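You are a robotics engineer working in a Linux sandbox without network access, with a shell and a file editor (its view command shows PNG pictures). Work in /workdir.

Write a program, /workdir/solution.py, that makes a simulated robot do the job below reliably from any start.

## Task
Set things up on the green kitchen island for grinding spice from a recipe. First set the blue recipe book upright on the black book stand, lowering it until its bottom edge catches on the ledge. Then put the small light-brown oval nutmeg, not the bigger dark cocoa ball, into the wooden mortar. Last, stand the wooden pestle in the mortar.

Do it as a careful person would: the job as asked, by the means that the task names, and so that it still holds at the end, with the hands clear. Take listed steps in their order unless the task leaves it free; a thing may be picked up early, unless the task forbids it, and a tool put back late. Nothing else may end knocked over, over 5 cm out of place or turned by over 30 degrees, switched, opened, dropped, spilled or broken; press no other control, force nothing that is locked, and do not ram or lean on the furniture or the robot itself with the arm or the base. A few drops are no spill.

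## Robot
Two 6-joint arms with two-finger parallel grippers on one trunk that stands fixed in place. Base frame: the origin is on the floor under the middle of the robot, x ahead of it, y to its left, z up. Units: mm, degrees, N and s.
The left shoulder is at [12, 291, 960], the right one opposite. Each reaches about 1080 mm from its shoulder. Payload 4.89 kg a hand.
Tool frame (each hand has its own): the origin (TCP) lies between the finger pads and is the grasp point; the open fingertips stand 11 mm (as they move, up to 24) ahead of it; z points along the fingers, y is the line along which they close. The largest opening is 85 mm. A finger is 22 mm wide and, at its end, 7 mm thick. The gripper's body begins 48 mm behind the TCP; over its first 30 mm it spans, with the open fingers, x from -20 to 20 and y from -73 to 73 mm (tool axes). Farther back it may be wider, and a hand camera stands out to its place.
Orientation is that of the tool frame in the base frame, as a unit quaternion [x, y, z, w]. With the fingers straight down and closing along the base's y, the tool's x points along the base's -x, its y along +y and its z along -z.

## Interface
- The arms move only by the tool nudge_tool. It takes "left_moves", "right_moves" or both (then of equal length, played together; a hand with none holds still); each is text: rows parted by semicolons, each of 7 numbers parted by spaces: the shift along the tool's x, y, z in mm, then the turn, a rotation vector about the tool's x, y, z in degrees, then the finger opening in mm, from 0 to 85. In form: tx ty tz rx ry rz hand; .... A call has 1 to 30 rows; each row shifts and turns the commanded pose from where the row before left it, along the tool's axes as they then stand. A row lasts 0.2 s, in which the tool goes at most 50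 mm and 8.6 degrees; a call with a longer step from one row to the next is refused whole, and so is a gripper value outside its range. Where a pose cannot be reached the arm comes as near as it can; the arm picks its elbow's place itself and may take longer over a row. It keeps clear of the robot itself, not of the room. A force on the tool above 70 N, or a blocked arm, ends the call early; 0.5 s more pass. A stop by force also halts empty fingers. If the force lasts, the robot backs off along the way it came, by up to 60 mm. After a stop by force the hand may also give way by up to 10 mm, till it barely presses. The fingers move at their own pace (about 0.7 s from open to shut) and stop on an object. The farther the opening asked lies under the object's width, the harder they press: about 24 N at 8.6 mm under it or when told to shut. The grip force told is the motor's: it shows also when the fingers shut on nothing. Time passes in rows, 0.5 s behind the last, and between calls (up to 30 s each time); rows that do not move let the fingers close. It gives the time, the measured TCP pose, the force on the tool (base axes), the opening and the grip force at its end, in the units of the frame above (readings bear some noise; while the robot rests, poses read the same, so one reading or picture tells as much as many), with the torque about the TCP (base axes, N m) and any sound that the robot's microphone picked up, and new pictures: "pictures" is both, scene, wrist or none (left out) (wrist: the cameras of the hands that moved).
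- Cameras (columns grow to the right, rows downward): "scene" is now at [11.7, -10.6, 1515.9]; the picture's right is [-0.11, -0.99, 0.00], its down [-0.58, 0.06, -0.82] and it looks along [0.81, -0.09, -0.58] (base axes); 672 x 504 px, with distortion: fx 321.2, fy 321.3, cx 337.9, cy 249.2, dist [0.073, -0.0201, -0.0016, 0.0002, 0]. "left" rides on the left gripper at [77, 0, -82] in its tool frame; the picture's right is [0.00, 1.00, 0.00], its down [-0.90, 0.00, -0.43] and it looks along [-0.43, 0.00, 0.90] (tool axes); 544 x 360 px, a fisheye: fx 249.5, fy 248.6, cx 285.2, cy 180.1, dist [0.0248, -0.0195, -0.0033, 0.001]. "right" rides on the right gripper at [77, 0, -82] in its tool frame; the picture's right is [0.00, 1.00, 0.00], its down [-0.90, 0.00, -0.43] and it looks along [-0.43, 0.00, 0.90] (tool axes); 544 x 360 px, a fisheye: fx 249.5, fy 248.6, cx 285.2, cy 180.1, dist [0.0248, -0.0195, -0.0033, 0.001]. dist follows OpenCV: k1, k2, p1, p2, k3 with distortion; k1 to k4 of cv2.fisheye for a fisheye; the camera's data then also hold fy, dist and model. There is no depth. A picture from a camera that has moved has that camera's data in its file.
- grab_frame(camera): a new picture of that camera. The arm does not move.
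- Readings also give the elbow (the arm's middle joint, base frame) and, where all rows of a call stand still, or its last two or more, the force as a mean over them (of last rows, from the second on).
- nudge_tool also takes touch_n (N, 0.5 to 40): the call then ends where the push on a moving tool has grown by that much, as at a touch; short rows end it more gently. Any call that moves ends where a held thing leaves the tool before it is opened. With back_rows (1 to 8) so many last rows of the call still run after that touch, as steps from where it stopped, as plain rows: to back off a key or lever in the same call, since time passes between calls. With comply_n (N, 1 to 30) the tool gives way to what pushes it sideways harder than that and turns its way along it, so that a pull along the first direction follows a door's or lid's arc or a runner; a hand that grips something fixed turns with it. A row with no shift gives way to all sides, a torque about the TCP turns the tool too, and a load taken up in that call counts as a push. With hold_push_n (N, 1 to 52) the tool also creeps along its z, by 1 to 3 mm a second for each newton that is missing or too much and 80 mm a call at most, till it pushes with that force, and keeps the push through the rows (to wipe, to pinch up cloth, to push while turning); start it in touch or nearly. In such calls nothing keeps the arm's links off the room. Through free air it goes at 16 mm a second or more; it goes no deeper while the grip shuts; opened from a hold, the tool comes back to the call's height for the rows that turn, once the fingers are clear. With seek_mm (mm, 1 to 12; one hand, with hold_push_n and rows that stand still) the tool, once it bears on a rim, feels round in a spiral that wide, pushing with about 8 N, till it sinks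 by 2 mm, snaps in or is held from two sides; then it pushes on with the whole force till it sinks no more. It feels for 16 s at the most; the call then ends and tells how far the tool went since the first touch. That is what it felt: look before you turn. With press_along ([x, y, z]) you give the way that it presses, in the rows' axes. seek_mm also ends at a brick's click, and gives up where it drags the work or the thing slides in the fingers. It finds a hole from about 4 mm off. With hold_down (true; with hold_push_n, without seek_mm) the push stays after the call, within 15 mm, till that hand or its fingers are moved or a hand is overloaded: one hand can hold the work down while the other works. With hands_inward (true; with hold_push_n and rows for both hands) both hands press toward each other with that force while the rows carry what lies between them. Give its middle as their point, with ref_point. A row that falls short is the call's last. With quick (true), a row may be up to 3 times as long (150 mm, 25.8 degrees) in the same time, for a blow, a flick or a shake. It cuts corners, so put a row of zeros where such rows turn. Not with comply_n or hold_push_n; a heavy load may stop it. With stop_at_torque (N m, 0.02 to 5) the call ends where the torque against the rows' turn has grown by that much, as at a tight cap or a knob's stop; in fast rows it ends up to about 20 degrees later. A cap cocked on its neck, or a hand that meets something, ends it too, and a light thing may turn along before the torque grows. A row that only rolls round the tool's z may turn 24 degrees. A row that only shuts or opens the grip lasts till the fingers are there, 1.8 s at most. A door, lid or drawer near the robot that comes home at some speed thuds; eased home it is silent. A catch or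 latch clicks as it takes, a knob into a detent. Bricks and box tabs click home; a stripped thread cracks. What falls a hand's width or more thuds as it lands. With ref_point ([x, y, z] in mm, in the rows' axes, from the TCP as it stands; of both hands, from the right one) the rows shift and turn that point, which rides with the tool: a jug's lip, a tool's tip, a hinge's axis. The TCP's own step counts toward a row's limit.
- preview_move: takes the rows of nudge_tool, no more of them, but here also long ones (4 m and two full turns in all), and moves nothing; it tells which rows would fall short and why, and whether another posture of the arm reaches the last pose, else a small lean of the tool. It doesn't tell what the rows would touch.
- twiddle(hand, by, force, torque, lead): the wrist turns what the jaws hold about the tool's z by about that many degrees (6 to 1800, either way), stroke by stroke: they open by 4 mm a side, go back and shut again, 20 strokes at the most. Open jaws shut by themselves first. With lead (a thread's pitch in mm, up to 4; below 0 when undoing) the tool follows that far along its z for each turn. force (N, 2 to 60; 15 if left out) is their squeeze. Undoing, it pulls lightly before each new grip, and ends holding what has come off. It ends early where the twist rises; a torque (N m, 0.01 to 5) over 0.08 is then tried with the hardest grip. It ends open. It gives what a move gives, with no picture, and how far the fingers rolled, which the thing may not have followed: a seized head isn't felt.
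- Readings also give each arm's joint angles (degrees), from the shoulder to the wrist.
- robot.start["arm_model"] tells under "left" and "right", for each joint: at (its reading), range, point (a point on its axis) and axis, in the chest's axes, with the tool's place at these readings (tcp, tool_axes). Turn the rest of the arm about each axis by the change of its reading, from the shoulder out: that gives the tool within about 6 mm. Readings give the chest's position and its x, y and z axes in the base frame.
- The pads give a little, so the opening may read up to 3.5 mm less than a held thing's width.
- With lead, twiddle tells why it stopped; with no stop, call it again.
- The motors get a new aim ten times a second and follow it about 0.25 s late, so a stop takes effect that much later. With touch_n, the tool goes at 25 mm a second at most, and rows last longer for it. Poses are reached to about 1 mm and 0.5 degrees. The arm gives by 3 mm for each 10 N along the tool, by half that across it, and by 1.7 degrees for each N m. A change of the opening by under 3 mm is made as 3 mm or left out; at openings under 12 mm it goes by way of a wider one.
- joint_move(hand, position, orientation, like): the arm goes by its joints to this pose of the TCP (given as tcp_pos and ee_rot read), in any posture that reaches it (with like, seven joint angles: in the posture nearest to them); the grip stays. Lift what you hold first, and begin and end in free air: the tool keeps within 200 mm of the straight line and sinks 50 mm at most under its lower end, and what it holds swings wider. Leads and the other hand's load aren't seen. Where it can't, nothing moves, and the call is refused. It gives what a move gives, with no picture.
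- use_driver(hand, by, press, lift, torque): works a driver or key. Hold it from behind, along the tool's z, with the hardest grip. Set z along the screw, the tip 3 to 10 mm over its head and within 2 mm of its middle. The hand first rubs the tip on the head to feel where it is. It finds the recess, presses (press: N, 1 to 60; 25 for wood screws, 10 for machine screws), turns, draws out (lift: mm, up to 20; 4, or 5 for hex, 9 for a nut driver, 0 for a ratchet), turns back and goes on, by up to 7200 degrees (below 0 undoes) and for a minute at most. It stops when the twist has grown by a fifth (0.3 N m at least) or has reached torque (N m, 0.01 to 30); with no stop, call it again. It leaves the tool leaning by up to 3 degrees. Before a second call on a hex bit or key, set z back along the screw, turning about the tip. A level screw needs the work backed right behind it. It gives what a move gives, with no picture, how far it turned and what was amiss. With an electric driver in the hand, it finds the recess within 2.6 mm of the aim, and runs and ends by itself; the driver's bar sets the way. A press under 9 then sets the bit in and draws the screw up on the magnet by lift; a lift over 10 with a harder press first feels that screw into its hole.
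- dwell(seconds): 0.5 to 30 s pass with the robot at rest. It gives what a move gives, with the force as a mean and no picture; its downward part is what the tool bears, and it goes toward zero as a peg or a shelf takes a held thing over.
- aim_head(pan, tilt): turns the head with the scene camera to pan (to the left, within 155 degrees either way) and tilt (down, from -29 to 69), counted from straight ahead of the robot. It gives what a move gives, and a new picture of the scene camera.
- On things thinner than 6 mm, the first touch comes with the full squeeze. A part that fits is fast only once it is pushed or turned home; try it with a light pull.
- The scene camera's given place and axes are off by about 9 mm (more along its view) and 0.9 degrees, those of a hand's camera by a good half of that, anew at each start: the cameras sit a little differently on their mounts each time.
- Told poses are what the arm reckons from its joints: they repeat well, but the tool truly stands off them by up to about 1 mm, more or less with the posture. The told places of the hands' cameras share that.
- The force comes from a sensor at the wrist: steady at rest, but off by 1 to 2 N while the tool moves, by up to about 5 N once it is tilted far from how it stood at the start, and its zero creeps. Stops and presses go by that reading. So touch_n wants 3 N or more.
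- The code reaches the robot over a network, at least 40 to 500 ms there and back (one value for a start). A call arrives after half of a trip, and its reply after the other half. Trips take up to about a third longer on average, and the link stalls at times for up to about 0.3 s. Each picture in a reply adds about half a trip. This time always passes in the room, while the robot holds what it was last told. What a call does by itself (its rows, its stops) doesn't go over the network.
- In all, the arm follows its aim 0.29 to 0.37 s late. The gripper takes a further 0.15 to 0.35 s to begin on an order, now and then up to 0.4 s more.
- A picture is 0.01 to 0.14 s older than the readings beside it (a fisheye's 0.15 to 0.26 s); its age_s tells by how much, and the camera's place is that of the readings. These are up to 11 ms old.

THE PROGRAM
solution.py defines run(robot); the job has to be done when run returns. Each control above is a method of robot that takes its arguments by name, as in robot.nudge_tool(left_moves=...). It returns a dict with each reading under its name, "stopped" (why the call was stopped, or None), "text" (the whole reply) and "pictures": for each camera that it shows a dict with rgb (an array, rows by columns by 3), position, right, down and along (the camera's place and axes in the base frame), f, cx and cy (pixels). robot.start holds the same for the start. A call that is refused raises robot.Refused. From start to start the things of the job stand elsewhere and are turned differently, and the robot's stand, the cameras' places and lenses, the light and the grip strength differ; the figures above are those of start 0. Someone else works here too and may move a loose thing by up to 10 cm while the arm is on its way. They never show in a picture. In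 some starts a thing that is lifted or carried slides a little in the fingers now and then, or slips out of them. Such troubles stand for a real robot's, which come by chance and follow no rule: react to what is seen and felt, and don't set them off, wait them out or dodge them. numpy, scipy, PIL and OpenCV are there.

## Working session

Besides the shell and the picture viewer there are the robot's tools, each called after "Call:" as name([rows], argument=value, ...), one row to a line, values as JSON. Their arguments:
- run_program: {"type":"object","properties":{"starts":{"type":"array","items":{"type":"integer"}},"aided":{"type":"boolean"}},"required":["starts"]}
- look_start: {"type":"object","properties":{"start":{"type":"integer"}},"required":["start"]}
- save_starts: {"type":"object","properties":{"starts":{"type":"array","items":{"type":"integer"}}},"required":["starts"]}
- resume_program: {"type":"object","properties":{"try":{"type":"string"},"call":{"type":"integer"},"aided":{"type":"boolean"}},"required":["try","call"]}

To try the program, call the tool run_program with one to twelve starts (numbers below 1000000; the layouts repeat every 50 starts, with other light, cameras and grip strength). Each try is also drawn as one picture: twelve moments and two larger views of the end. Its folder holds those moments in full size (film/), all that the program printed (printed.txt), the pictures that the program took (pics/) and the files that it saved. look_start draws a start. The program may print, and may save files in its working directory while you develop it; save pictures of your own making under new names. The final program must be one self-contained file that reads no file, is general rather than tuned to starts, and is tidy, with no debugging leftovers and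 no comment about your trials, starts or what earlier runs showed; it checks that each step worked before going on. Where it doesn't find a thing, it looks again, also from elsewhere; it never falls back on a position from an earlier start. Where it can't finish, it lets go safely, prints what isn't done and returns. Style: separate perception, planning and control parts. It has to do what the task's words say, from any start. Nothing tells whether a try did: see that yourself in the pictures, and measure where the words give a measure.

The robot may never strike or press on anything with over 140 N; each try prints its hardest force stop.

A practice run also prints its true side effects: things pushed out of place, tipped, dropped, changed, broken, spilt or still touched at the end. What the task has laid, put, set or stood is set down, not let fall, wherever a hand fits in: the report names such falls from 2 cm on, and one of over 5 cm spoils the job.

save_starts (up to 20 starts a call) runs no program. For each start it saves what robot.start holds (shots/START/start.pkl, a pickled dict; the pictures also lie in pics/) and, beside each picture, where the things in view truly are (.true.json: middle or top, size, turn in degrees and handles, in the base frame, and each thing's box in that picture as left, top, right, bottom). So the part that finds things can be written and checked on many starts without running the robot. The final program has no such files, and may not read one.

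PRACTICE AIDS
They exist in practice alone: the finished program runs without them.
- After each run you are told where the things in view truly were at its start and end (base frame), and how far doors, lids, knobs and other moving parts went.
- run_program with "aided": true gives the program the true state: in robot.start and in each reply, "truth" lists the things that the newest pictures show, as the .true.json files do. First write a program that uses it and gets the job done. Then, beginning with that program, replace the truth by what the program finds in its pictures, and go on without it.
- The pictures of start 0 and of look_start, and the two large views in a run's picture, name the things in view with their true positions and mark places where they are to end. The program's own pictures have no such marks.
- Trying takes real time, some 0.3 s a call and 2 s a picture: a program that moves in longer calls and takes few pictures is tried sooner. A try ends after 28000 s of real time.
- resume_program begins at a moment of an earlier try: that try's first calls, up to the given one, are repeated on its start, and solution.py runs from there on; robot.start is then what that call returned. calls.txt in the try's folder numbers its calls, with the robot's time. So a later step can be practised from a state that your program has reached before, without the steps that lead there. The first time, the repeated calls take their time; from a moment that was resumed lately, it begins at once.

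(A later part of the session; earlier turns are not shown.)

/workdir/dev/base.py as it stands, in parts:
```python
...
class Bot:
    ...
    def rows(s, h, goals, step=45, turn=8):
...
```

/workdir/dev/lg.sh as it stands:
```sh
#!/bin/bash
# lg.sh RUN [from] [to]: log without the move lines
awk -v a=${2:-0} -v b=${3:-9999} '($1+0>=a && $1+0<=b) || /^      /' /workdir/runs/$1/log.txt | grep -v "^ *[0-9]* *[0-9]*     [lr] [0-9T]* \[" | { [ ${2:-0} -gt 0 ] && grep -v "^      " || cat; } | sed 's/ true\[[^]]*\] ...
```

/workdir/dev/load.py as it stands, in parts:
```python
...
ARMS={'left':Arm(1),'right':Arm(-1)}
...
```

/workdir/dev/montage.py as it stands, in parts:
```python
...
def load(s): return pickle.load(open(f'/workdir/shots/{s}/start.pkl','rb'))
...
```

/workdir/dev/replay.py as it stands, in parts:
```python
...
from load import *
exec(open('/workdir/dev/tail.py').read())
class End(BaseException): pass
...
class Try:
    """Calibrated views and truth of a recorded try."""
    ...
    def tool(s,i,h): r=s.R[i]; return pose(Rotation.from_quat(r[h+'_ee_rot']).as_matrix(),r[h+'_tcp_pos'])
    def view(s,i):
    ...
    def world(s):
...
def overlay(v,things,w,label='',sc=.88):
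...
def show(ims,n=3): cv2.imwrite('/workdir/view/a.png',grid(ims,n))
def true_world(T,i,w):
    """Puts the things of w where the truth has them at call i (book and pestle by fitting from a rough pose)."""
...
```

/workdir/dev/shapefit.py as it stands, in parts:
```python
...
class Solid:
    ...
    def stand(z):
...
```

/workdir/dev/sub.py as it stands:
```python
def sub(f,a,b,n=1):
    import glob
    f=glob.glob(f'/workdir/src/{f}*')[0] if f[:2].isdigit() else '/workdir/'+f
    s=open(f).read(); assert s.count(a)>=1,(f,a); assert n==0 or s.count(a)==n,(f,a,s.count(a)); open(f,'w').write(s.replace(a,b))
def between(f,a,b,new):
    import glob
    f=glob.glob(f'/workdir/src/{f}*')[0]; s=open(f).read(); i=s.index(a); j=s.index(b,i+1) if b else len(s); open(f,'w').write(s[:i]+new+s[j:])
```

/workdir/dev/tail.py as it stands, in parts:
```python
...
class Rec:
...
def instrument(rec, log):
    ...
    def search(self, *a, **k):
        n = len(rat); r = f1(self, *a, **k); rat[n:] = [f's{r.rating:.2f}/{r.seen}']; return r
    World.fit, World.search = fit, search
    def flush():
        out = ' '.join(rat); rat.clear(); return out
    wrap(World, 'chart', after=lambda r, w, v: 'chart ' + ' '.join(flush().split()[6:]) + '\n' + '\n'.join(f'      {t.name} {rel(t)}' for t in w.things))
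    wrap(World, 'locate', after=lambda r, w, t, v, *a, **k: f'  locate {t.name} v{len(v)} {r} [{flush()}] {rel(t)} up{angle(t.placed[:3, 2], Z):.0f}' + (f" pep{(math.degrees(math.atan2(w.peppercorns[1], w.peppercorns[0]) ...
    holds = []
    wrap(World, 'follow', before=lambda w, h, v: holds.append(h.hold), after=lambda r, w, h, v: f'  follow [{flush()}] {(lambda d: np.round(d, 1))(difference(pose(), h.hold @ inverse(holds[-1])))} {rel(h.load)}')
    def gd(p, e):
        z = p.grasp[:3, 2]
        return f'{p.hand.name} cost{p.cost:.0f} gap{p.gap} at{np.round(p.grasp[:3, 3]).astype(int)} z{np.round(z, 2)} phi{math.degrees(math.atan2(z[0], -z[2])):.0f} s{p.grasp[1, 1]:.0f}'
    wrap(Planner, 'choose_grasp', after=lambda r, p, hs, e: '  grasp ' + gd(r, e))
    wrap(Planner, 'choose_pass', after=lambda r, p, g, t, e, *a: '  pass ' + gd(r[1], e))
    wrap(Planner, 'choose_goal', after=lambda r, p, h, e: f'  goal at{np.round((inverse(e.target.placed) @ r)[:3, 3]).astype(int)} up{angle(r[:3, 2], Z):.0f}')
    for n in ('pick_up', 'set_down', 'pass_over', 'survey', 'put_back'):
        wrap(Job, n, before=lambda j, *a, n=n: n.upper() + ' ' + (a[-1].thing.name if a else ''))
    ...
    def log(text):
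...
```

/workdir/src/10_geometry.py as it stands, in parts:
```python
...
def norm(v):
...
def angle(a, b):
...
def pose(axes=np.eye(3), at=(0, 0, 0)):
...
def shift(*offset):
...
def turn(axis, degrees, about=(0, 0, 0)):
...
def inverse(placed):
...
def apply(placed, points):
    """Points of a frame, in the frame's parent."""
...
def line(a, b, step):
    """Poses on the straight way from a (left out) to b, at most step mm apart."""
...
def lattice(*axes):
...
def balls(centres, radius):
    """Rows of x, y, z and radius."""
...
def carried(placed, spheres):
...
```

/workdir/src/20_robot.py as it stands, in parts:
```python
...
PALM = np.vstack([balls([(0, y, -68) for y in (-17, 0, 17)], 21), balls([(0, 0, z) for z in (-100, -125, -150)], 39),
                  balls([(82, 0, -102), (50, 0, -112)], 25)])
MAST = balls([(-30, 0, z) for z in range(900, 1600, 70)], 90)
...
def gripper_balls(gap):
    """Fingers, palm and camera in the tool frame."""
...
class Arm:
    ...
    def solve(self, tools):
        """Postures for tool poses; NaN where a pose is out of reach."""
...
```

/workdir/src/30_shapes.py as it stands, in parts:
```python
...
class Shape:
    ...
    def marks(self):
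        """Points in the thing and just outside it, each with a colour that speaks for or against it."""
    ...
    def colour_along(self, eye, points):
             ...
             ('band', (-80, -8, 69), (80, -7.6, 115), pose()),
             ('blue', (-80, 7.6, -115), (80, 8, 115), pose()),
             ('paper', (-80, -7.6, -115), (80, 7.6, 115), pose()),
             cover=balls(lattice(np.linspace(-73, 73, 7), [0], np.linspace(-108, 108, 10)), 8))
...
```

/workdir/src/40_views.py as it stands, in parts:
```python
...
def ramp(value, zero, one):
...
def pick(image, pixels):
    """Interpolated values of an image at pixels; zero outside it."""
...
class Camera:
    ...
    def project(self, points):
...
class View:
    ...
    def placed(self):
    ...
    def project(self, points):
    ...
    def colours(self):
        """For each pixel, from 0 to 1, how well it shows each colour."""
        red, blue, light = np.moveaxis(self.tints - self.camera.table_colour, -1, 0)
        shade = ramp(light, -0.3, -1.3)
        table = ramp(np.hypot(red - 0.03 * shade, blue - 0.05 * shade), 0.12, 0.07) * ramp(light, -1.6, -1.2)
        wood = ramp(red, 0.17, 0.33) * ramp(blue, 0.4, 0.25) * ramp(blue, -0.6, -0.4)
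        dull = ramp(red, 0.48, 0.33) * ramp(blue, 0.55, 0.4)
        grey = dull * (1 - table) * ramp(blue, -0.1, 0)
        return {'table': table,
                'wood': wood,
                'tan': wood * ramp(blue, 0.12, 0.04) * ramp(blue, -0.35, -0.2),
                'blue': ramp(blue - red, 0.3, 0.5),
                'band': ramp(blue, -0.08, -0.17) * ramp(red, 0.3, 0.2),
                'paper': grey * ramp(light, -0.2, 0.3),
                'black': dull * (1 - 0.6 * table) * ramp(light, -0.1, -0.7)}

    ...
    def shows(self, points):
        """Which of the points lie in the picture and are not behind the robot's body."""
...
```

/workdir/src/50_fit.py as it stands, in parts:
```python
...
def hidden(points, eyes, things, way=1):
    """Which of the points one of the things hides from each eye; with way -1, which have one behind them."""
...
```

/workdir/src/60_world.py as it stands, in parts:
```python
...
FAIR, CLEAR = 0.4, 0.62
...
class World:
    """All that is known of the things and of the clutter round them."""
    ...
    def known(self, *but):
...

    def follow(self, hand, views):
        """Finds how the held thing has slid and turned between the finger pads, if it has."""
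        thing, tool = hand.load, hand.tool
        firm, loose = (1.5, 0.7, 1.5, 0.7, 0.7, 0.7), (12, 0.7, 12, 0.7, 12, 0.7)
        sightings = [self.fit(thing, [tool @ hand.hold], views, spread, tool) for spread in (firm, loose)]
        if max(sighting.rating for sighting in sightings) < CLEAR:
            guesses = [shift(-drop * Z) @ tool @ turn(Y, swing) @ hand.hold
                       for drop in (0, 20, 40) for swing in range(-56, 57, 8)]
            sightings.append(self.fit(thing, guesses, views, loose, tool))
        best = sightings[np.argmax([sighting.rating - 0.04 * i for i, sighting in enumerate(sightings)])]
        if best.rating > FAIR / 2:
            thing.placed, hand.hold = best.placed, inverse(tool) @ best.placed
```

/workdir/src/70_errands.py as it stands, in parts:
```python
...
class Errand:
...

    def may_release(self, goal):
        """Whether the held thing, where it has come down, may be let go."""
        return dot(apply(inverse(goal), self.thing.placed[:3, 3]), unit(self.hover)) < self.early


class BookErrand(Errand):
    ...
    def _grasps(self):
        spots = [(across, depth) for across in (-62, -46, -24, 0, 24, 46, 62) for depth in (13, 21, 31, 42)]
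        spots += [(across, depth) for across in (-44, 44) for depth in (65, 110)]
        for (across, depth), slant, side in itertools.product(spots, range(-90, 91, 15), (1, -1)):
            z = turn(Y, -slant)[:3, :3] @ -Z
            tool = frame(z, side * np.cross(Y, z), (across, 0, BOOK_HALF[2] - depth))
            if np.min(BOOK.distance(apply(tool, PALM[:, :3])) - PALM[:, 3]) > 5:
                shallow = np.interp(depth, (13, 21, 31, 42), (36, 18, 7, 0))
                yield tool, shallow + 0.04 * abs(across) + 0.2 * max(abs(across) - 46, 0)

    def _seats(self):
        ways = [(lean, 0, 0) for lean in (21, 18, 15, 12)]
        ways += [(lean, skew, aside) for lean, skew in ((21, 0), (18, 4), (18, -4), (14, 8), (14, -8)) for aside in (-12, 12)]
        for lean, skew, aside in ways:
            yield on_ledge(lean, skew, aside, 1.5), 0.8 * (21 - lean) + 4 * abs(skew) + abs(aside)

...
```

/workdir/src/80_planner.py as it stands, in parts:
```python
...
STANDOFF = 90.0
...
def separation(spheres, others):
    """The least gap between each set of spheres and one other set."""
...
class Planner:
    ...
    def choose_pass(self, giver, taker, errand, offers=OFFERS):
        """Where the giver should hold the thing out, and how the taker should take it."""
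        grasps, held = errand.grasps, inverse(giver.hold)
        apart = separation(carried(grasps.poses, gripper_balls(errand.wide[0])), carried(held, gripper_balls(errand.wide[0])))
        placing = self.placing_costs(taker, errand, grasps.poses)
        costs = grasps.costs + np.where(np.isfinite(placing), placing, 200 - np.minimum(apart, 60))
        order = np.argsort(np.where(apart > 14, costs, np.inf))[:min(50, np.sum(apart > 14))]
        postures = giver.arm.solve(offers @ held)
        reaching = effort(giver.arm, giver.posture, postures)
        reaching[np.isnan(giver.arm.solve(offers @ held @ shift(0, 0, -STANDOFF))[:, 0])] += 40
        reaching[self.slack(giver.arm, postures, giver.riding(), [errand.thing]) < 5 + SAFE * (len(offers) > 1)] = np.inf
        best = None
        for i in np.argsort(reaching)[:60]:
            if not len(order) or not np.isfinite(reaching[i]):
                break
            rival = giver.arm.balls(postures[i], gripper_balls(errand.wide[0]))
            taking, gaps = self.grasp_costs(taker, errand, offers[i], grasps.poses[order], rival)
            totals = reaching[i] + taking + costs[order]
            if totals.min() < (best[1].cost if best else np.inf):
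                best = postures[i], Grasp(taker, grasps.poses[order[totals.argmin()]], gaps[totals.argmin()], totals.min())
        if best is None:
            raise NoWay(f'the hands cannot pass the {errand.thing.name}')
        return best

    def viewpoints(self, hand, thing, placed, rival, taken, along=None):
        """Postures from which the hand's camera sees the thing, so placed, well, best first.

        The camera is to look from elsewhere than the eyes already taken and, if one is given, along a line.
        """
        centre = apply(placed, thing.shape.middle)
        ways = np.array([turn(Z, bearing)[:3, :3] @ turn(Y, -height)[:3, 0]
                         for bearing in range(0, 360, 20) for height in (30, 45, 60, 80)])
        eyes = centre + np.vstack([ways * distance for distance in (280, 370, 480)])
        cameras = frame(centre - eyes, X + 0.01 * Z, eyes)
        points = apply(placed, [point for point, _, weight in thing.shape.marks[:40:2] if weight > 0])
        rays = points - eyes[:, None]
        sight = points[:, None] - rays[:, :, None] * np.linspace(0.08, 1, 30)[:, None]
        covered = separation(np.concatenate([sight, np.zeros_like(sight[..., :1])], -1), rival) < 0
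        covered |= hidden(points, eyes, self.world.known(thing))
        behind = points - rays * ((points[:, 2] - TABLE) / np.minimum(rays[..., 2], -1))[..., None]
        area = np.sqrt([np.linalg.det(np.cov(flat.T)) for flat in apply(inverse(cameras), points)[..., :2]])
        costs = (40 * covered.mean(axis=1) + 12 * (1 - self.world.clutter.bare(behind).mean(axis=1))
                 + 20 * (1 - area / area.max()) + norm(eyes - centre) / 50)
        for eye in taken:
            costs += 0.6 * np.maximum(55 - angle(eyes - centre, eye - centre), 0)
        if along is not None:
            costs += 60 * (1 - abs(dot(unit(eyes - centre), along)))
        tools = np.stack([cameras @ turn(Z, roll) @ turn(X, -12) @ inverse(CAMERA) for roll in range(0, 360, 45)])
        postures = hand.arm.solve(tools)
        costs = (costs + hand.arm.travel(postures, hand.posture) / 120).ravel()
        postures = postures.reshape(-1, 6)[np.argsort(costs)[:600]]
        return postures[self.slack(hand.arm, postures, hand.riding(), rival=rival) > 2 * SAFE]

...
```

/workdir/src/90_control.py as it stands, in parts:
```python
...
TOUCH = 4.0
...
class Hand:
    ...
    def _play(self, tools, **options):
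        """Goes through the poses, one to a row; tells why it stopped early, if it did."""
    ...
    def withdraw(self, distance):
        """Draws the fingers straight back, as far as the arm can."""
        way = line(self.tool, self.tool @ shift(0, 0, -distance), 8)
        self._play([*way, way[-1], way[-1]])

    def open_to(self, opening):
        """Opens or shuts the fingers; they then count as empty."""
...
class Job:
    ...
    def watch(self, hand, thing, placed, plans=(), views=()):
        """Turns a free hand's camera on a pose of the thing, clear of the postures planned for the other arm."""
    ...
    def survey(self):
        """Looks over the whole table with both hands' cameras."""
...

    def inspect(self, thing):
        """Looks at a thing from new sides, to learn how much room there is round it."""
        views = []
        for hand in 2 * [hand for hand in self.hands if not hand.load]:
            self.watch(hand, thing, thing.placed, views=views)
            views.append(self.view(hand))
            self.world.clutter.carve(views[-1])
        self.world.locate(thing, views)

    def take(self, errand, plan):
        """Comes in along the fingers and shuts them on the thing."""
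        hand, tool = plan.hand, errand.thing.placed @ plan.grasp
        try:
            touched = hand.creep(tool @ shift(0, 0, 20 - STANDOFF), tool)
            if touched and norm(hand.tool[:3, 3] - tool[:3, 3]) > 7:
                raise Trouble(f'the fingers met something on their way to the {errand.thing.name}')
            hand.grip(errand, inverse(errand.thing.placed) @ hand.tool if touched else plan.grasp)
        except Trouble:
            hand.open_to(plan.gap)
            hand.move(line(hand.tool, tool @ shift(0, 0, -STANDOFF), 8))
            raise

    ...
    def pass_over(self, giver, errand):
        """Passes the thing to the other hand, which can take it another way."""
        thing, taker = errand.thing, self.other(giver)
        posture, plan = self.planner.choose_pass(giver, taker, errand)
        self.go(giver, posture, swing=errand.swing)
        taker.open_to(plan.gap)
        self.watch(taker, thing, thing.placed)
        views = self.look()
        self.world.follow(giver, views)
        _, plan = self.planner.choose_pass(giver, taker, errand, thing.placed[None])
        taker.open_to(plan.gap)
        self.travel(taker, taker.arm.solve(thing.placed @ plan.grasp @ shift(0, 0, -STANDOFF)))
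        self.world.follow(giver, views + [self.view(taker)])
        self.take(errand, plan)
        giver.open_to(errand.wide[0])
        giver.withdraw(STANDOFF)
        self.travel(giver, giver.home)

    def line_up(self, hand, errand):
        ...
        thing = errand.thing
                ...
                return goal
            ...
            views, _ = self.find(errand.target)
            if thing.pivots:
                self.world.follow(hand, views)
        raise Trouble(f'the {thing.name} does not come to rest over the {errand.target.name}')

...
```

```bash
cd /workdir/dev; cat > /tmp/ed.py <<'E'
import sys; sys.path.insert(0,'/workdir/dev')
from sub import *
sub('20',"""                  balls([(82, 0, -102), (50, 0, -112)], 25)])""","""                  balls([(82, 0, -102), (50, 0, -112)], 25), balls([(-43, 0, -90), (-43, 0, -111)], 19)])""")
sub('30',"""             ('blue', (-80, 7.6, -115), (80, 8, 115), pose()),
             ('paper', (-80, -7.6, -115), (80, 7.6, 115), pose()),""","""             ('paper', (-80, -7.6, -115), (80, 8, 115), pose()),""")
E
python /tmp/ed.py; cat > t16.py <<'E'
from replay import *
np.set_printoptions(suppress=True,linewidth=170,precision=1)
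T=Try('016_start13')
for i,(n,kw,x) in enumerate(T.C):
    if x.get('stopped') and i>40 and i<140:
        r=T.R[i]; S={h:ARMS[h].balls(np.delete(r[h+'_joint angles'],2),gripper_balls(r[h+'_finger_gap'])) for h in ARMS}
        L=carried(T.tool(i,'left'),gripper_balls(r['left_finger_gap'])); R_=carried(T.tool(i,'right'),gripper_balls(r['right_finger_gap']))
        L=np.vstack([S['left'][:34],L]); R_=np.vstack([S['right'][:34],R_])
        D=cdist(L[:,:3],R_[:,:3])-L[:,3:]-R_[:,3]; a,b=np.unravel_index(D.argmin(),D.shape)
        print(i,x['stopped'][:30],x['stopped'][70:110],D.min().round(1),a-34,b-34,apply(inverse(T.tool(i,'left')),L[a,:3]),apply(inverse(T.tool(i,'right')),R_[b,:3]))
E
python t16.py; ../dev/lg.sh 016_start18 26 110
```

```text
48 stopped in row 5 (left hand):   as was asked (hand on the other arm); t -15.6 8 8 [-43.   0. -90.] [-43.   0. -90.]
57 stopped in row 4 (left hand):   as was asked (hand on the other arm); t -16.3 8 8 [-43.  -0. -90.] [-43.   0. -90.]
66 stopped in row 4 (left hand):   as was asked (hand on the other arm); t -16.1 8 8 [-43.   0. -90.] [-43.  -0. -90.]
75 stopped in row 4 (left hand):   as was asked (hand on the other arm); t -16.1 8 8 [-43.  -0. -90.] [-43.   0. -90.]
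84 stopped in row 5 (left hand):   as was asked (hand on the other arm); t -16.5 8 8 [-43.   0. -90.] [-43.   0. -90.]
93 stopped in row 5 (left hand):   as was asked (hand on the other arm); t -16.0 8 8 [-43.   0. -90.] [-43.   0. -90.]
102 stopped in row 8 (left hand):   as was asked; the commanded pose now li -15.7 8 8 [-43.  -0. -90.] [-43.   0. -90.]
130 stopped in row 14 (left hand): at 73 N (the readings are from after the -15.6 9 8 [ -43.   -0. -111.] [-43.  -0. -90.]
 26 51 chart 0.72/496 0.81/692 0.77/337 0.81/782 0.76/385 0.80/221
 26 51 PICK_UP book
 26 51 grasp right cost24 gap26 at[ 0 0 84] z[ 0. 0. -1.] phi0 s1
 31 77 locate book v2 True [0.71/185] err[ 4 -1 0] yaw-90.0 tilt12 up28
 34 86 SET_DOWN book
 34 86 goal at[ 0 -10 120] up18
 39 104 locate stand v2 True [0.73/156] err[0 1 0] yaw73.0 tilt0 up0
 39 104 follow [0.15/44 0.50/94 0.51/95] [-0.2 0. -0.8 -0.3 0.9 0.1] err[-8 1 22] yaw75.0 tilt3
 39 104 goal at[ 0 -16 121] up15
 42 108 locate stand v2 True [0.66/141] err[0 1 0] yaw73.0 tilt0 up0
 42 108 follow [0.47/109 0.44/103 0.45/104] [-0.6 -0. -0.3 -0.3 0.1 0.1] err[-6 1 24] yaw73.0 tilt3
 42 108 goal at[ 0 -16 121] up15
 45 111 locate stand v2 True [0.61/152 s0.61/152] err[0 1 0] yaw73.0 tilt0 up0
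 45 111 follow [0.44/108 0.42/106 0.48/122] [-0. 0.1 0.2 -0.1 0.2 0.1] err[-7 2 24] yaw73.0 tilt3
 46 115 PRINT Trying again: the book did not come down on the stand as it should.
 46 115 SET_DOWN book
 46 115 goal at[ 0 -16 121] up15
 50 120 locate stand v2 True [0.70/149] err[0 1 0] yaw73.0 tilt0 up0
 50 120 follow [0.44/108 0.45/108 0.48/124] [-0.3 -0.1 -0.1 0.1 0.1 -0.1] err[-6 2 23] yaw73.0 tilt3
 50 120 goal at[ 0 -16 121] up15
 53 122 locate stand v2 True [0.67/153] err[1 0 0] yaw73.0 tilt0 up0
 53 122 follow [0.44/109 0.46/106 0.49/123] [ 0.3 -0.1 0.1 -0.1 0.3 -0. ] err[-6 2 23] yaw72.0 tilt3
 54 125 PRINT Trying again: the book did not come down on the stand as it should.
 54 125 SET_DOWN book
 54 125 goal at[ 0 -16 121] up15
 58 129 locate stand v2 True [0.65/154] err[0 0 0] yaw73.0 tilt0 up0
 58 129 follow [0.45/111 0.46/105 0.44/101] [-0.4 -0.1 -1.2 -0. -0.1 0.1] err[-7 2 25] yaw72.0 tilt3
 58 129 goal at[ 0 -16 121] up15
 61 132 locate stand v2 True [0.65/153] err[0 0 0] yaw73.0 tilt0 up0
 61 132 follow [0.45/109 0.46/107 0.49/124] [-0.2 -0.1 -0.2 -0. 0.2 0.1] err[-6 2 25] yaw73.0 tilt3
 62 135 PRINT Trying again: the book did not come down on the stand as it should.
 62 135 SET_DOWN book
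 62 135 goal at[ 0 -16 121] up15
 66 139 locate stand v2 True [0.62/155] err[0 0 0] yaw73.0 tilt0 up0
 66 139 follow [0.44/110 0.44/108 0.49/127] [ 0.1 -0.1 -0.4 -0. 0. 0.2] err[-6 2 25] yaw73.0 tilt3
 66 139 goal at[ 0 -16 121] up15
 69 142 locate stand v2 True [0.68/151] err[0 0 0] yaw73.0 tilt0 up0
 69 142 follow [0.43/106 0.45/106 0.47/125] [-0.2 -0.1 -0.2 0.1 0.1 -0. ] err[-7 2 25] yaw73.0 tilt3
 70 145 PRINT Trying again: the book did not come down on the stand as it should.
 70 145 SET_DOWN book
 70 145 goal at[ 0 -16 121] up15
 74 149 locate stand v2 True [0.68/153] err[0 0 0] yaw73.0 tilt0 up0
 74 149 follow [0.43/110 0.45/106 0.49/128] [-0. -0.1 -0.1 0. 0.1 0. ] err[-6 2 26] yaw73.0 tilt3
 74 149 goal at[ 0 -16 121] up15
 77 152 locate stand v2 True [0.66/153] err[0 0 0] yaw73.0 tilt0 up0
 77 152 follow [0.44/109 0.47/104 0.56/131] [ 0.6 1.6 26.7 0.8 0.2 0.1] err[-1 0 0] yaw73.0 tilt3
 81 158 locate book v2 True [0.17/207 s0.62/194 0.73/216] err[-1 -2 0] yaw73.0 tilt6 up25
 81 158 PICK_UP nutmeg
 81 158 grasp left cost17 gap46 at[16 0 0] z[-1. 0. 0.] phi-90 s-1
 86 176 locate nutmeg v2 True [0.76/78] err[ 2 -1 0] yaw180.0 tilt0 up90 pep12/6.0
 91 189 SET_DOWN nutmeg
 91 189 goal at[-10 -18 51] up102
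 97 208 locate mortar v2 True [0.80/143] err[1 0 0] yaw38.0 tilt0 up0 pep18/13.6
 97 208 goal at[-10 -18 51] up102
100 212 locate mortar v2 True [0.77/118] err[ 0 -1 0] yaw38.0 tilt0 up0 pep7/29.9
100 212 goal at[-11 -18 51] up102
104 220 locate mortar v2 True [0.74/96] err[ 0 -1 0] yaw38.0 tilt0 up0 pep7/23.9
108 225 locate nutmeg v2 False [0.40/62 s0.37/76 0.40/57] err[4 7 1] yaw-120.0 tilt7 up102 pep7/23.9
110 230 locate nutmeg v3 True [0.43/106 s0.40/44 0.47/98] err[0 2 2] yaw-121.0 tilt14 up102 pep2/39.2
110 230 PICK_UP pestle
110 230 grasp left cost16 gap50 at[10 -2 6] z[-0.95 0.17 -0.26] phi-75 s1
```

```bash
cd /workdir/dev; cat > /tmp/ed.py <<'E'
import sys; sys.path.insert(0,'/workdir/dev')
from sub import *
sub('20',"balls([(-43, 0, -90), (-43, 0, -111)], 19)","balls([(-44, 0, z) for z in (-88, -100, -112)], 15)")
E
python /tmp/ed.py; cat > t17.py <<'E'
"""Replays the book's follow() calls of recorded tries."""
from replay import *
import re,types
np.set_printoptions(suppress=True,linewidth=170,precision=1)
def cases(d):
    T=Try(d); w=T.world(); true_world(T,T.survey[-1],w); hand=None; out=[]
    F={int(l.split()[0]) for l in open(f'/workdir/runs/{d}/log.txt') if ' follow ' in l}
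    for i,(n,kw,x) in enumerate(T.C):
        if n=='nudge_tool':
            h='left' if 'left_moves' in kw else 'right'; rows=kw[h+'_moves'].split(';'); o=float(rows[-1].split()[-1])
            if len(rows)==1 and o==0 and 13<x[h+'_finger_gap']<19:
                if hand: w.book.placed=T.tool(i,hand.name)@hand.hold
                hand=types.SimpleNamespace(name=h,load=w.book,hold=inverse(T.tool(i,h))@w.book.placed)
            elif len(rows)==1 and hand and h==hand.name: return
        if i in F and hand:
            I=[j for j in (i-1,i) if j in T.shots]
            if len(I)==1: I=[j for j in T.shots if j<=i][-3:]
            s=T.truths[i]['book stand']; w.stand.placed=shift(s['centre'][:2],940)@turn(Z,s['yaw'])
            hand.tool=T.tool(i,hand.name); w.book.placed=hand.tool@hand.hold
            yield T,w,i,hand,[T.view(j) for j in I]
if __name__=='__main__':
  rat=[]; f0=World.fit
  def fit(s,*a,**k): r=f0(s,*a,**k); rat.append(f'{r.rating:.2f}/{r.seen}'); return r
  World.fit=fit; ims=[]
  for d in sys.argv[1].split(','):
    for T,w,i,hand,V in cases(d):
        if len(sys.argv)>2 and i>int(sys.argv[2]): break
        rat.clear(); w.follow(hand,V)
        print(d,i,rat,'err',w.book.placed[:3,3]-T.truths[i]['recipe book']['centre'],'front',[int(angle(v.eye-w.book.centre,-w.book.placed[:3,1])) for v in V],flush=True)
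        ims+=[overlay(v,[w.book],w,f'{d[4:]} {i}') for v in V]
  show(ims[:9])
E
python t17.py 016_start18 45
```

```text
016_start18 39 ['0.51/98', '0.55/112', '0.56/110'] err [-1.1 -0.1  4.9] front [90, 142]
016_start18 42 ['0.57/102', '0.62/112'] err [ 0.3 -0.4  1. ] front [90, 131]
016_start18 45 ['0.65/107', '0.65/108'] err [ 0.2  0.  -0.5] front [90, 130]
```

View /workdir/view/a.png

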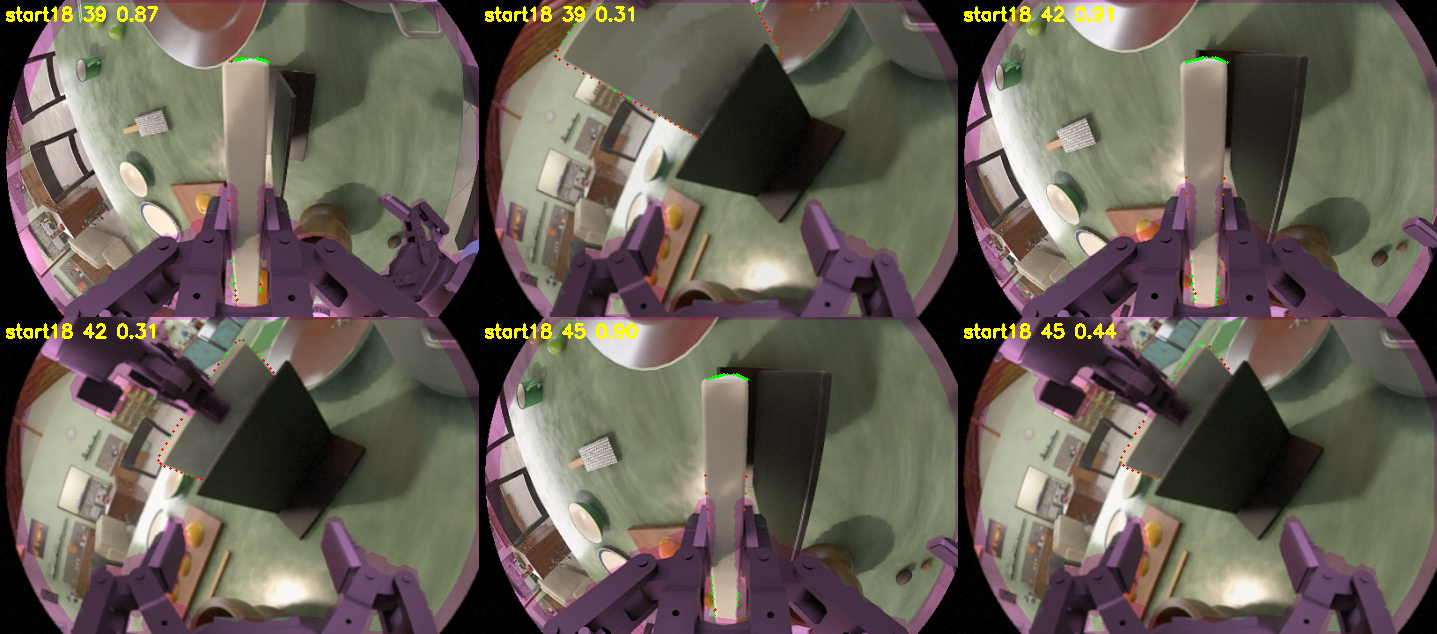

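```bash
cd /workdir/dev; cat > t18.py <<'E'
from t17 import *
np.set_printoptions(suppress=True,linewidth=170,precision=2)
rat=[]; f0=World.fit
def fit(s,*a,**k): r=f0(s,*a,**k); rat.append(f'{r.rating:.2f}/{r.seen}'); return r
World.fit=fit
for d in sorted(glob.glob('/workdir/runs/01[56]_*')):
    d=d.split('/')[-1]; last=None
    for T,w,i,hand,V in cases(d):
        if i>75: break
        rat.clear(); w.follow(hand,V); s=''
        for v in V:
            if angle(v.eye-w.book.centre,-w.book.placed[:3,1])>105:
                P=apply(w.book.placed,lattice(range(-70,71,10),[8],range(-100,101,10)).reshape(-1,3)); P=P[v.shows(P)]; P=P[~hidden(P,v.eye,w.known(w.book))]
                if len(P)>20: s+=f' back{np.median(pick(v.tints,v.project(P)),0)-v.camera.table_colour} paper{np.mean(pick(v.colours["paper"],v.project(P))):.2f} table{np.mean(pick(v.colours["table"],v.project(P))):.2f}'
        print(d[2:],i,' '.join(rat),'err',(w.book.placed[:3,3]-T.truths[i]['recipe book']['centre']).round(),[int(angle(v.eye-w.book.centre,-w.book.placed[:3,1])) for v in V],s,flush=True)
E
timeout 570 python t18.py
```

```text
5_start1 40 0.73/134 0.79/134 err [1. 1. 3.] [90, 9] 
5_start1 43 0.81/135 0.81/135 err [ 0. -1.  2.] [90, 13] 
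5_start1 47 0.77/134 0.78/135 err [ 0. -2.  2.] [90, 15] 
5_start15 40 0.81/219 0.81/217 err [-0. -1. -0.] [89, 37] 
5_start15 43 0.62/194 0.62/194 err [ 0.  0. -0.] [89, 11] 
5_start15 47 0.43/175 0.43/175 0.43/175 err [ 0.  0. -0.] [89, 15] 
5_start3 40 0.67/130 0.67/130 err [ 0. -2.  0.] [90, 18] 
5_start3 43 0.78/133 0.79/133 err [ 0. -1. -1.] [90, 16] 
5_start3 47 0.72/111 0.73/111 err [ 1.  1. -1.] [90, 21] 
5_start3 52 0.57/82 0.58/83 0.59/82 err [-1.  1. -1.] [90, 96] 
5_start3 56 0.59/78 0.59/79 0.59/79 err [-1.  1.  1.] [91, 96] 
5_start4 40 0.54/125 0.59/122 0.60/121 err [-1. -1. -1.] [89, 136]  back[0.14 0.2  0.71] paper1.00 table0.00
5_start4 42 0.69/225 0.70/226 err [-1. -1. -1.] [89, 136, 89]  back[0.14 0.2  0.71] paper1.00 table0.00
5_start4 51 0.76/142 0.81/143 err [ 1. -0.  0.] [30, 89] 
5_start4 53 0.76/247 0.76/247 err [ 1. -1.  1.] [30, 89, 89] 
5_start4 62 0.66/132 0.71/132 err [1. 1. 2.] [88, 14] 
5_start4 64 0.71/239 0.70/239 err [1. 1. 2.] [88, 13, 89] 
5_start4 73 0.75/150 0.74/150 err [2. 1. 0.] [36, 90] 
5_start4 75 0.74/253 0.75/252 err [1. 1. 0.] [36, 89, 89] 
5_start6 39 0.81/138 0.81/138 err [ 1.  1. -0.] [28, 90] 
5_start6 42 0.71/133 0.71/133 err [ 2.  1. -2.] [14, 90] 
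5_start6 45 0.78/143 0.78/142 err [ 0.  0. -2.] [11, 90] 
5_start6 49 0.70/120 0.70/120 err [ 1.  2. -2.] [15, 91] 
5_start7 55 0.15/197 0.66/190 err [ 0.  0. -1.] [24, 91] 
5_start7 57 0.69/290 0.69/290 err [ 0.  0. -1.] [24, 91, 89] 
5_start7 69 0.70/164 0.71/164 err [ 1. -0.  1.] [89, 16] 
5_start7 74 0.85/187 0.85/187 err [-0. -0. -1.] [89, 11] 
6_start0 39 0.14/118 0.69/129 err [ 0.  0. -1.] [89, 23] 
6_start0 45 0.65/154 0.77/154 err [3. 1. 1.] [89, 33] 
6_start0 47 0.74/244 0.74/244 err [2. 2. 0.] [89, 32, 89] 
6_start0 56 0.38/157 0.70/161 err [ 2. -1.  0.] [29, 89] 
6_start0 60 0.78/157 0.78/157 err [ 1. -1.  1.] [30, 89] 
6_start0 63 0.84/266 0.84/266 err [ 1. -1.  1.] [30, 89, 89] 
6_start0 72 0.71/166 0.77/171 err [ 1.  2. -0.] [88, 23] 
6_start0 75 0.76/191 0.77/191 err [ 2.  3. -1.] [88, 21] 
6_start10 40 0.30/57 0.57/55 0.58/57 err [3. 1. 3.] [90, 148]  back[0.14 0.16 0.21] paper0.77 table0.00
6_start10 43 0.39/47 0.38/47 0.40/106 err [2. 1. 2.] [90, 132]  back[ 0.12  0.18 -0.03] paper0.37 table0.00
6_start10 49 0.32/149 0.83/148 err [ 2. -1.  0.] [90, 18] 
6_start10 51 0.80/239 0.80/239 err [ 2. -0.  1.] [90, 17, 91] 
6_start10 63 0.26/199 0.79/203 err [-1.  2.  1.] [9, 89] 
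6_start10 66 0.62/203 0.62/203 err [-1.  1.  0.] [18, 89] 
6_start10 70 0.56/184 0.56/184 0.56/182 err [-1.  1.  0.] [22, 90] 
6_start11 41 0.17/126 0.80/126 err [-1.  1.  2.] [88, 9] 
6_start11 44 0.58/134 0.63/136 err [-1.  1.  1.] [88, 13] 
6_start11 48 0.51/137 0.51/136 0.62/137 err [-2. -5.  1.] [87, 18] 
6_start12 40 0.60/128 0.62/130 err [-1. -1.  2.] [90, 149]  back[0.15 0.19 0.77] paper1.00 table0.00
6_start12 42 0.75/224 0.75/228 err [-1. -2.  1.] [90, 149, 90]  back[0.15 0.19 0.77] paper1.00 table0.00
6_start12 51 0.83/152 0.84/151 err [-0.  1. -1.] [50, 90] 
6_start12 53 0.85/263 0.85/262 err [ 0.  1. -1.] [50, 90, 89] 
6_start12 63 0.73/123 0.72/122 err [ 0. -1.  0.] [90, 11] 
6_start12 66 0.69/148 0.70/147 err [-0. -1.  1.] [90, 19] 
6_start12 70 0.71/125 0.72/125 err [-0. -1.  0.] [90, 23] 
6_start13 40 0.19/161 0.79/160 err [3. 1. 1.] [89, 8] 
6_start13 45 0.75/154 0.75/154 err [3. 2. 1.] [89, 31] 
6_start13 47 0.74/197 0.74/197 err [3. 1. 1.] [89, 31, 90] 
6_start13 54 0.75/155 0.75/155 err [3. 2. 1.] [89, 31] 
6_start13 56 0.75/195 0.74/196 err [3. 2. 1.] [89, 31, 90] 
6_start13 63 0.76/154 0.75/156 err [4. 1. 1.] [89, 31] 
6_start13 65 0.75/198 0.76/196 err [3. 2. 1.] [89, 31, 90] 
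6_start13 72 0.75/154 0.75/154 err [4. 2. 2.] [89, 31] 
6_start13 74 0.76/194 0.76/195 err [4. 2. 2.] [89, 31, 90] 
6_start14 39 0.76/136 0.75/136 err [1. 2. 1.] [89, 14] 
6_start14 42 0.80/137 0.80/137 err [1. 0. 1.] [89, 13] 
6_start14 46 0.73/128 0.73/129 err [1. 1. 1.] [89, 16] 
6_start17 48 0.71/138 0.72/139 err [-2. -1. -1.] [25, 90] 
6_start17 51 0.63/137 0.64/137 err [-1. -1. -1.] [11, 91] 
6_start17 55 0.53/116 0.53/116 0.54/116 err [-1. -1. -2.] [14, 91] 
6_start18 39 0.51/98 0.55/112 0.56/110 err [-1. -0.  5.] [90, 142]  back[ 0.1   0.15 -0.26] paper0.06 table0.00
6_start18 42 0.57/102 0.62/112 err [ 0. -0.  1.] [90, 131]  back[ 0.09  0.18 -0.47] paper0.00 table0.00
6_start18 45 0.65/107 0.65/108 err [ 0.  0. -1.] [90, 130]  back[ 0.09  0.17 -0.52] paper0.00 table0.00
6_start18 50 0.65/109 0.65/109 err [ 0.  0. -1.] [90, 130]  back[ 0.09  0.19 -0.47] paper0.02 table0.00
6_start18 53 0.68/113 0.68/113 err [ 1. -1. -1.] [90, 130]  back[ 0.09  0.22 -0.46] paper0.00 table0.00
6_start18 58 0.63/109 0.57/101 err [ 0. -0. -1.] [90, 129]  back[ 0.08  0.22 -0.5 ] paper0.00 table0.00
6_start18 61 0.67/112 0.67/112 err [ 1. -0. -1.] [90, 129]  back[ 0.09  0.17 -0.61] paper0.00 table0.00
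6_start18 66 0.66/115 0.66/115 err [ 0.  0. -1.] [90, 129]  back[ 0.09  0.18 -0.59] paper0.00 table0.00
6_start18 69 0.66/108 0.67/108 err [-0.  0. -1.] [90, 129]  back[ 0.09  0.2  -0.49] paper0.00 table0.00
6_start18 74 0.66/116 0.66/116 err [ 1.  0. -1.] [90, 130]  back[ 0.09  0.18 -0.54] paper0.00 table0.00
6_start2 39 0.63/179 0.63/178 err [1. 1. 2.] [91, 66] 
6_start2 42 0.67/181 0.68/181 err [-0.  1.  2.] [91, 58] 
6_start2 46 0.64/156 0.63/157 err [-1.  1.  1.] [91, 59] 
6_start5 41 0.82/131 0.83/130 err [ 0. -1.  2.] [90, 8] 
6_start5 44 0.62/133 0.62/133 err [-0.  0.  1.] [89, 15] 
6_start5 48 0.58/113 0.57/113 0.57/114 err [-1. -0.  2.] [90, 19] 
6_start8 40 0.47/121 0.47/121 0.47/121 err [-0. -0. -1.] [69, 91] 
6_start8 46 0.81/271 0.81/271 err [-1. -0. -2.] [27, 91, 12] 
6_start8 49 0.75/137 0.72/137 err [ 0.  0. -2.] [15, 91] 
6_start8 53 0.70/117 0.70/117 err [-0.  1. -1.] [18, 90] 
6_start9 41 0.36/126 0.58/125 0.61/124 err [-0. -1. -1.] [90, 149]  back[0.15 0.19 0.55] paper1.00 table0.00
6_start9 43 0.61/214 0.62/214 0.63/213 err [ 0. -0. -1.] [90, 149, 90]  back[0.15 0.19 0.55] paper1.00 table0.00
6_start9 52 0.23/182 0.61/155 0.62/154 err [-1.  0.  1.] [30, 89] 
6_start9 55 0.80/187 0.80/187 err [-2. -2. -0.] [23, 89] 
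6_start9 59 0.74/171 0.74/171 err [-2. -2. -0.] [27, 89] 
```

```bash
cd /workdir/dev; cat > /tmp/ed.py <<'E'
import sys; sys.path.insert(0,'/workdir/dev')
from sub import *
sub('40',"'paper': grey * ramp(light, -0.2, 0.3),","'paper': grey * ramp(light, -0.9, 0.1),")
sub('60','''    def follow(self, hand, views):
        """Finds how the held thing has slid and turned between the finger pads, if it has."""''','''    def follow(self, hand, views, least=FAIR):
        """Finds how the held thing has slid and turned between the finger pads; tells whether the views show it."""''')
sub('60','''        if best.rating > FAIR / 2:
            thing.placed, hand.hold = best.placed, inverse(tool) @ best.placed''','''        if best.rating > least:
            thing.placed, hand.hold = best.placed, inverse(tool) @ best.placed
        return best.rating > least''')
sub('70','''    def may_release(self, goal):
        """Whether the held''','''    def shun(self, grasp):
        """Makes a grasp that has failed dearer, and those like it."""
        others = inverse(grasp) @ self.grasps.poses
        self.grasps.costs += 15 * ((norm(others[:, :3, 3]) < 14) & (angle(others[:, :3, 2], Z) < 12))

    def may_release(self, goal):
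        """Whether the held''')
sub('70',"""        for (across, depth), slant, side in itertools.product(spots, range(-90, 91, 15), (1, -1)):
""","""        ways = list(itertools.product(spots, range(-90, 91, 15)))
        ways += [((68 * end, depth), -slant * end) for end in (1, -1) for depth in (15, 26, 40, 65) for slant in (60, 68, 76)]
        for ((across, depth), slant), side in itertools.product(ways, (1, -1)):
""")
sub('70',"""        for lean, skew, aside in ways:
""","""        ways += [(lean, skew * way, aside) for lean, skew in ((19, 6), (16, 9)) for way in (1, -1) for aside in (-24, 24)]
        for lean, skew, aside in ways:
""")
sub('80',"""        apart = separation(carried(grasps.poses, gripper_balls(errand.wide[0])), carried(held, gripper_balls(errand.wide[0])))
""","""        gripper = gripper_balls(errand.wide[0])
        leaving = np.vstack([carried(held @ shift(0, 0, -back), gripper) for back in (0, 30, 60, STANDOFF)])
        apart = separation(carried(grasps.poses, gripper), leaving)
""")
sub('80',"rival = giver.arm.balls(postures[i], gripper_balls(errand.wide[0]))","rival = giver.arm.balls(postures[i], gripper)")
sub('80',"""        points = apply(placed, [point for point, _, weight in thing.shape.marks[:40:2] if weight > 0])
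""","""        marks, colours, _ = map(np.array, zip(*thing.shape.marks[:40:2]))
        points = apply(placed, marks)
""")
sub('80',"""        covered |= hidden(points, eyes, self.world.known(thing))
""","""        covered |= hidden(points, eyes, self.world.known(thing))
        plain = np.array([thing.shape.colour_along(eye, marks) != colours for eye in apply(inverse(placed), eyes)])
""")
sub('80',"""        costs = (40 * covered.mean(axis=1) + 12""","""        costs = (40 * covered.mean(axis=1) + 15 * plain.mean(axis=1) + 12""")
sub('90','''        """Draws the fingers straight back, as far as the arm can."""
        way = line(self.tool, self.tool @ shift(0, 0, -distance), 8)
        self._play([*way, way[-1], way[-1]])''','''        """Draws the fingers straight back, as far as the arm reaches and nothing is in the way."""
        self._play(line(self.tool, self.tool @ shift(0, 0, -distance), 5), touch_n=3 * TOUCH)''')
sub('90','''    def inspect(self, thing):''','''    def track(self, hand, views, plans=()):
        """Finds how the held thing sits in the fingers, from elsewhere if the views leave doubt."""
        other = self.other(hand)
        for _ in range(2):
            if self.world.follow(hand, views):
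                return
            self.watch(other, hand.load, hand.load.placed, plans, views)
            views = views + [self.view(other)]
        self.world.follow(hand, views, FAIR / 2)

    def inspect(self, thing):''')
sub('90',"""        except Trouble:
            hand.open_to(plan.gap)
""","""        except Trouble:
            errand.shun(plan.grasp)
            hand.open_to(plan.gap)
""")
sub('90',"""        self.world.follow(giver, views)
""","""        self.track(giver, views)
""")
sub('90',"""            if thing.pivots:
                self.world.follow(hand, views)
""","""            if thing.pivots:
                self.track(hand, views, plans)
""")
sub('90',"""        if thing.pivots:
            self.world.follow(hand, views)
""","""        if thing.pivots:
            self.track(hand, views, hand.arm.solve(hand.tool @ shift(0, 0, -STANDOFF))[None])
""")
sub('dev/tail.py',"before=lambda w, h, v: holds.append(h.hold), after=lambda r, w, h, v: f'  follow [","before=lambda w, h, v, *a: holds.append(h.hold), after=lambda r, w, h, v, *a: f'  follow {r} [")
E
python /tmp/ed.py; python - <<'E'
import json,glob
import numpy as np
for s in range(40):
    tr={}
    for f in glob.glob(f'/workdir/shots/{s}/pics/*.true.json'):
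        d=json.load(open(f)); d=d if isinstance(d,list) else d.get('things',d)
        for t in d: tr[t['name']]=t
    g=lambda n:(np.round(tr[n]['centre'][:2]).astype(int).tolist(),tr[n]['yaw']) if n in tr else None
    print(s,'stand',g('book stand'),'book',g('recipe book'),'mortar',g('wooden mortar'),'pestle',g('pestle'),'nut',g('nutmeg'))
E
time python t7.py "[16,0,4,7,13]"
```

```text
0 stand ([843, -108], -101.0) book ([638, -390], -90.0) mortar ([735, 166], 107.0) pestle ([809, 364], -180.0) nut ([558, -122], 120.0)
1 stand ([848, 0], -155.0) book ([638, -340], -90.0) mortar ([742, 206], 90.0) pestle ([809, 413], -180.0) nut ([613, -27], -88.0)
2 stand ([696, -73], -49.0) book ([638, -390], -90.0) mortar ([768, 196], 57.0) pestle ([809, 363], -180.0) nut ([510, 307], 47.0)
3 stand ([725, -18], -100.0) book ([638, -340], -90.0) mortar ([701, 231], -143.0) pestle ([809, 414], -180.0) nut ([494, 337], 81.0)
4 stand ([879, -11], 32.0) book ([688, -340], -90.0) mortar ([839, 262], 66.0) pestle ([859, 413], -180.0) nut ([705, 169], -143.0)
5 stand ([770, 17], 161.0) book ([638, -340], -90.0) mortar ([811, 269], 5.0) pestle ([809, 414], -180.0) nut ([582, 102], -62.0)
6 stand ([762, -51], -30.0) book ([638, -340], -90.0) mortar ([702, 277], 98.0) pestle ([809, 413], -180.0) nut ([444, 134], -101.0)
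7 stand ([853, 61], -37.0) book ([688, -290], -90.0) mortar ([848, 285], -73.0) pestle ([859, 463], -180.0) nut ([689, 247], 44.0)
8 stand ([786, 18], 14.0) book ([638, -340], -90.0) mortar ([756, 247], -69.0) pestle ([809, 414], -180.0) nut ([446, 116], -125.0)
9 stand ([846, 3], 33.0) book ([688, -340], -90.0) mortar ([844, 297], -91.0) pestle ([859, 413], -180.0) nut ([704, 375], -54.0)
10 stand ([796, -70], 5.0) book ([588, -340], -90.0) mortar ([676, 201], 41.0) pestle ([759, 414], -180.0) nut ([577, -48], 73.0)
11 stand ([850, 50], 168.0) book ([688, -290], -90.0) mortar ([831, 278], 73.0) pestle ([859, 464], -180.0) nut ([626, 5], 49.0)
12 stand ([903, -6], -176.0) book ([688, -340], -90.0) mortar ([841, 293], -92.0) pestle ([859, 414], -180.0) nut ([528, 136], -108.0)
13 stand ([798, -31], -161.0) book ([638, -390], -90.0) mortar ([708, 149], -99.0) pestle ([809, 363], -180.0) nut ([471, 115], -125.0)
14 stand ([822, -109], -155.0) book ([588, -390], -90.0) mortar ([704, 132], -22.0) pestle ([759, 364], -180.0) nut ([502, 342], 66.0)
15 stand ([828, 40], 172.0) book ([588, -290], -90.0) mortar ([669, 324], -3.0) pestle ([759, 464], -180.0) nut ([579, 99], -131.0)
16 stand ([1010, -56], 93.0) book ([688, -340], -90.0) mortar ([801, -4], -143.0) pestle ([859, 413], -180.0) nut ([499, 164], 107.0)
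17 stand ([892, -2], -8.0) book ([638, -290], -90.0) mortar ([717, 198], 67.0) pestle ([809, 464], -180.0) nut ([609, 10], -57.0)
18 stand ([762, -61], 73.0) book ([588, -340], -90.0) mortar ([704, 219], 38.0) pestle ([759, 413], -180.0) nut ([462, 269], 180.0)
19 stand ([808, -90], -105.0) book ([588, -390], -90.0) mortar ([661, 150], 45.0) pestle ([759, 364], -180.0) nut ([412, 81], -84.0)
20 stand ([908, 15], 142.0) book ([638, -290], -90.0) mortar ([761, 232], 70.0) pestle ([809, 464], -180.0) nut ([619, 423], -157.0)
21 stand ([772, -34], -112.0) book ([638, -340], -90.0) mortar ([803, 167], 4.0) pestle ([809, 413], -180.0) nut ([639, 312], 127.0)
22 stand ([866, -38], 103.0) book ([638, -390], -90.0) mortar ([769, 207], -132.0) pestle ([809, 364], -180.0) nut ([502, 42], 142.0)
23 stand ([719, -53], 158.0) book ([638, -340], -90.0) mortar ([762, 250], 87.0) pestle ([809, 413], -180.0) nut ([621, 214], 28.0)
24 stand ([852, -102], -46.0) book ([638, -390], -90.0) mortar ([758, 113], -27.0) pestle ([809, 364], -180.0) nut ([477, 32], -54.0)
25 stand ([824, -26], 3.0) book ([588, -290], -90.0) mortar ([707, 273], 32.0) pestle ([759, 463], -180.0) nut ([424, 197], 61.0)
26 stand ([741, -66], 180.0) book ([588, -340], -90.0) mortar ([719, 110], 173.0) pestle ([759, 413], -180.0) nut ([453, 68], 151.0)
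27 stand ([925, -37], -118.0) book ([638, -340], -90.0) mortar ([721, 173], 164.0) pestle ([809, 414], -180.0) nut ([625, -6], 68.0)
28 stand ([764, -95], -28.0) book ([588, -390], -90.0) mortar ([721, 95], 98.0) pestle ([759, 364], -180.0) nut ([467, 8], 162.0)
29 stand ([791, -1], 50.0) book ([588, -340], -90.0) mortar ([662, 244], -143.0) pestle ([759, 413], -180.0) nut ([619, 98], 23.0)
30 stand ([647, -6], -133.0) book ([588, -340], -90.0) mortar ([687, 210], 12.0) pestle ([759, 413], -180.0) nut ([407, -14], -53.0)
31 stand ([821, 46], 171.0) book ([588, -290], -90.0) mortar ([665, 294], -43.0) pestle ([759, 463], -180.0) nut ([414, 46], -68.0)
32 stand ([808, -13], 35.0) book ([638, -340], -90.0) mortar ([780, 200], 90.0) pestle ([809, 414], -180.0) nut ([678, 170], -125.0)
33 stand ([862, -2], -100.0) book ([638, -340], -90.0) mortar ([771, 262], -100.0) pestle ([809, 413], -180.0) nut ([522, 115], 16.0)
34 stand ([859, -13], 80.0) book ([638, -340], -90.0) mortar ([729, 253], -107.0) pestle ([809, 413], -180.0) nut ([588, 92], 98.0)
35 stand ([851, 36], -1.0) book ([638, -290], -90.0) mortar ([741, 309], 45.0) pestle ([809, 463], -180.0) nut ([663, -2], 29.0)
36 stand ([842, -99], -78.0) book ([688, -390], -90.0) mortar ([788, 167], 108.0) pestle ([859, 364], -180.0) nut ([647, -134], -132.0)
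37 stand ([783, -50], 97.0) book ([588, -340], -90.0) mortar ([689, 241], -29.0) pestle ([759, 414], -180.0) nut ([429, 333], 174.0)
38 stand ([731, 0], -118.0) book ([638, -340], -90.0) mortar ([768, 266], 35.0) pestle ([809, 414], -180.0) nut ([483, 212], 107.0)
39 stand ([840, -51], -118.0) book ([638, -340], -90.0) mortar ([702, 230], -159.0) pestle ([809, 413], -180.0) nut ([595, -33], -104.0)
 0 | r 41 g40 phi-75 a46 d21 s1 ->10 L4/1072 sl13 t1 | l 16 g46  ->9 L2/368 sl24 t1 | l 13 g50  ->0 L3/640 sl16 t1
 4 | l 55 g40 phi68 a-68 d15 s1 ->5 L3/1128 sl12 t1 | l 21 g46  ->14 L2/704 sl19 t2 | l 19 g50  ->0 L3/740 sl7 t1
 7 | l 47 g26 phi60 a-62 d31 s1 ->7 L4/1104 sl13 t1 | l 17 g46  ->11 L2/632 sl26 t2 | l 35 g38  ->0 L2/824 sl1 t1
13 | r 51 g26 phi-60 a62 d31 s-1 ->7 L6/2216 sl10 t2 | l 16 g46  ->9 L2/736 sl25 t1 | l 14 g50  ->0 L3/692 sl7 t1
16 | r 86 g40 phi-75 a46 d21 s1 pass 148 phi75 a-44 d110 s1 pass 144 phi-75 a46 d42 s-1 pass 144 phi75 a-44 d110 s1 !!the arm does not reach so far | l 25 g46  ->17 L2/908 sl25 t2 | l 14 g50  ->0 L3/852 sl8 t1
real	0m28.962s
user	0m31.720s
sys	0m0.656s
```

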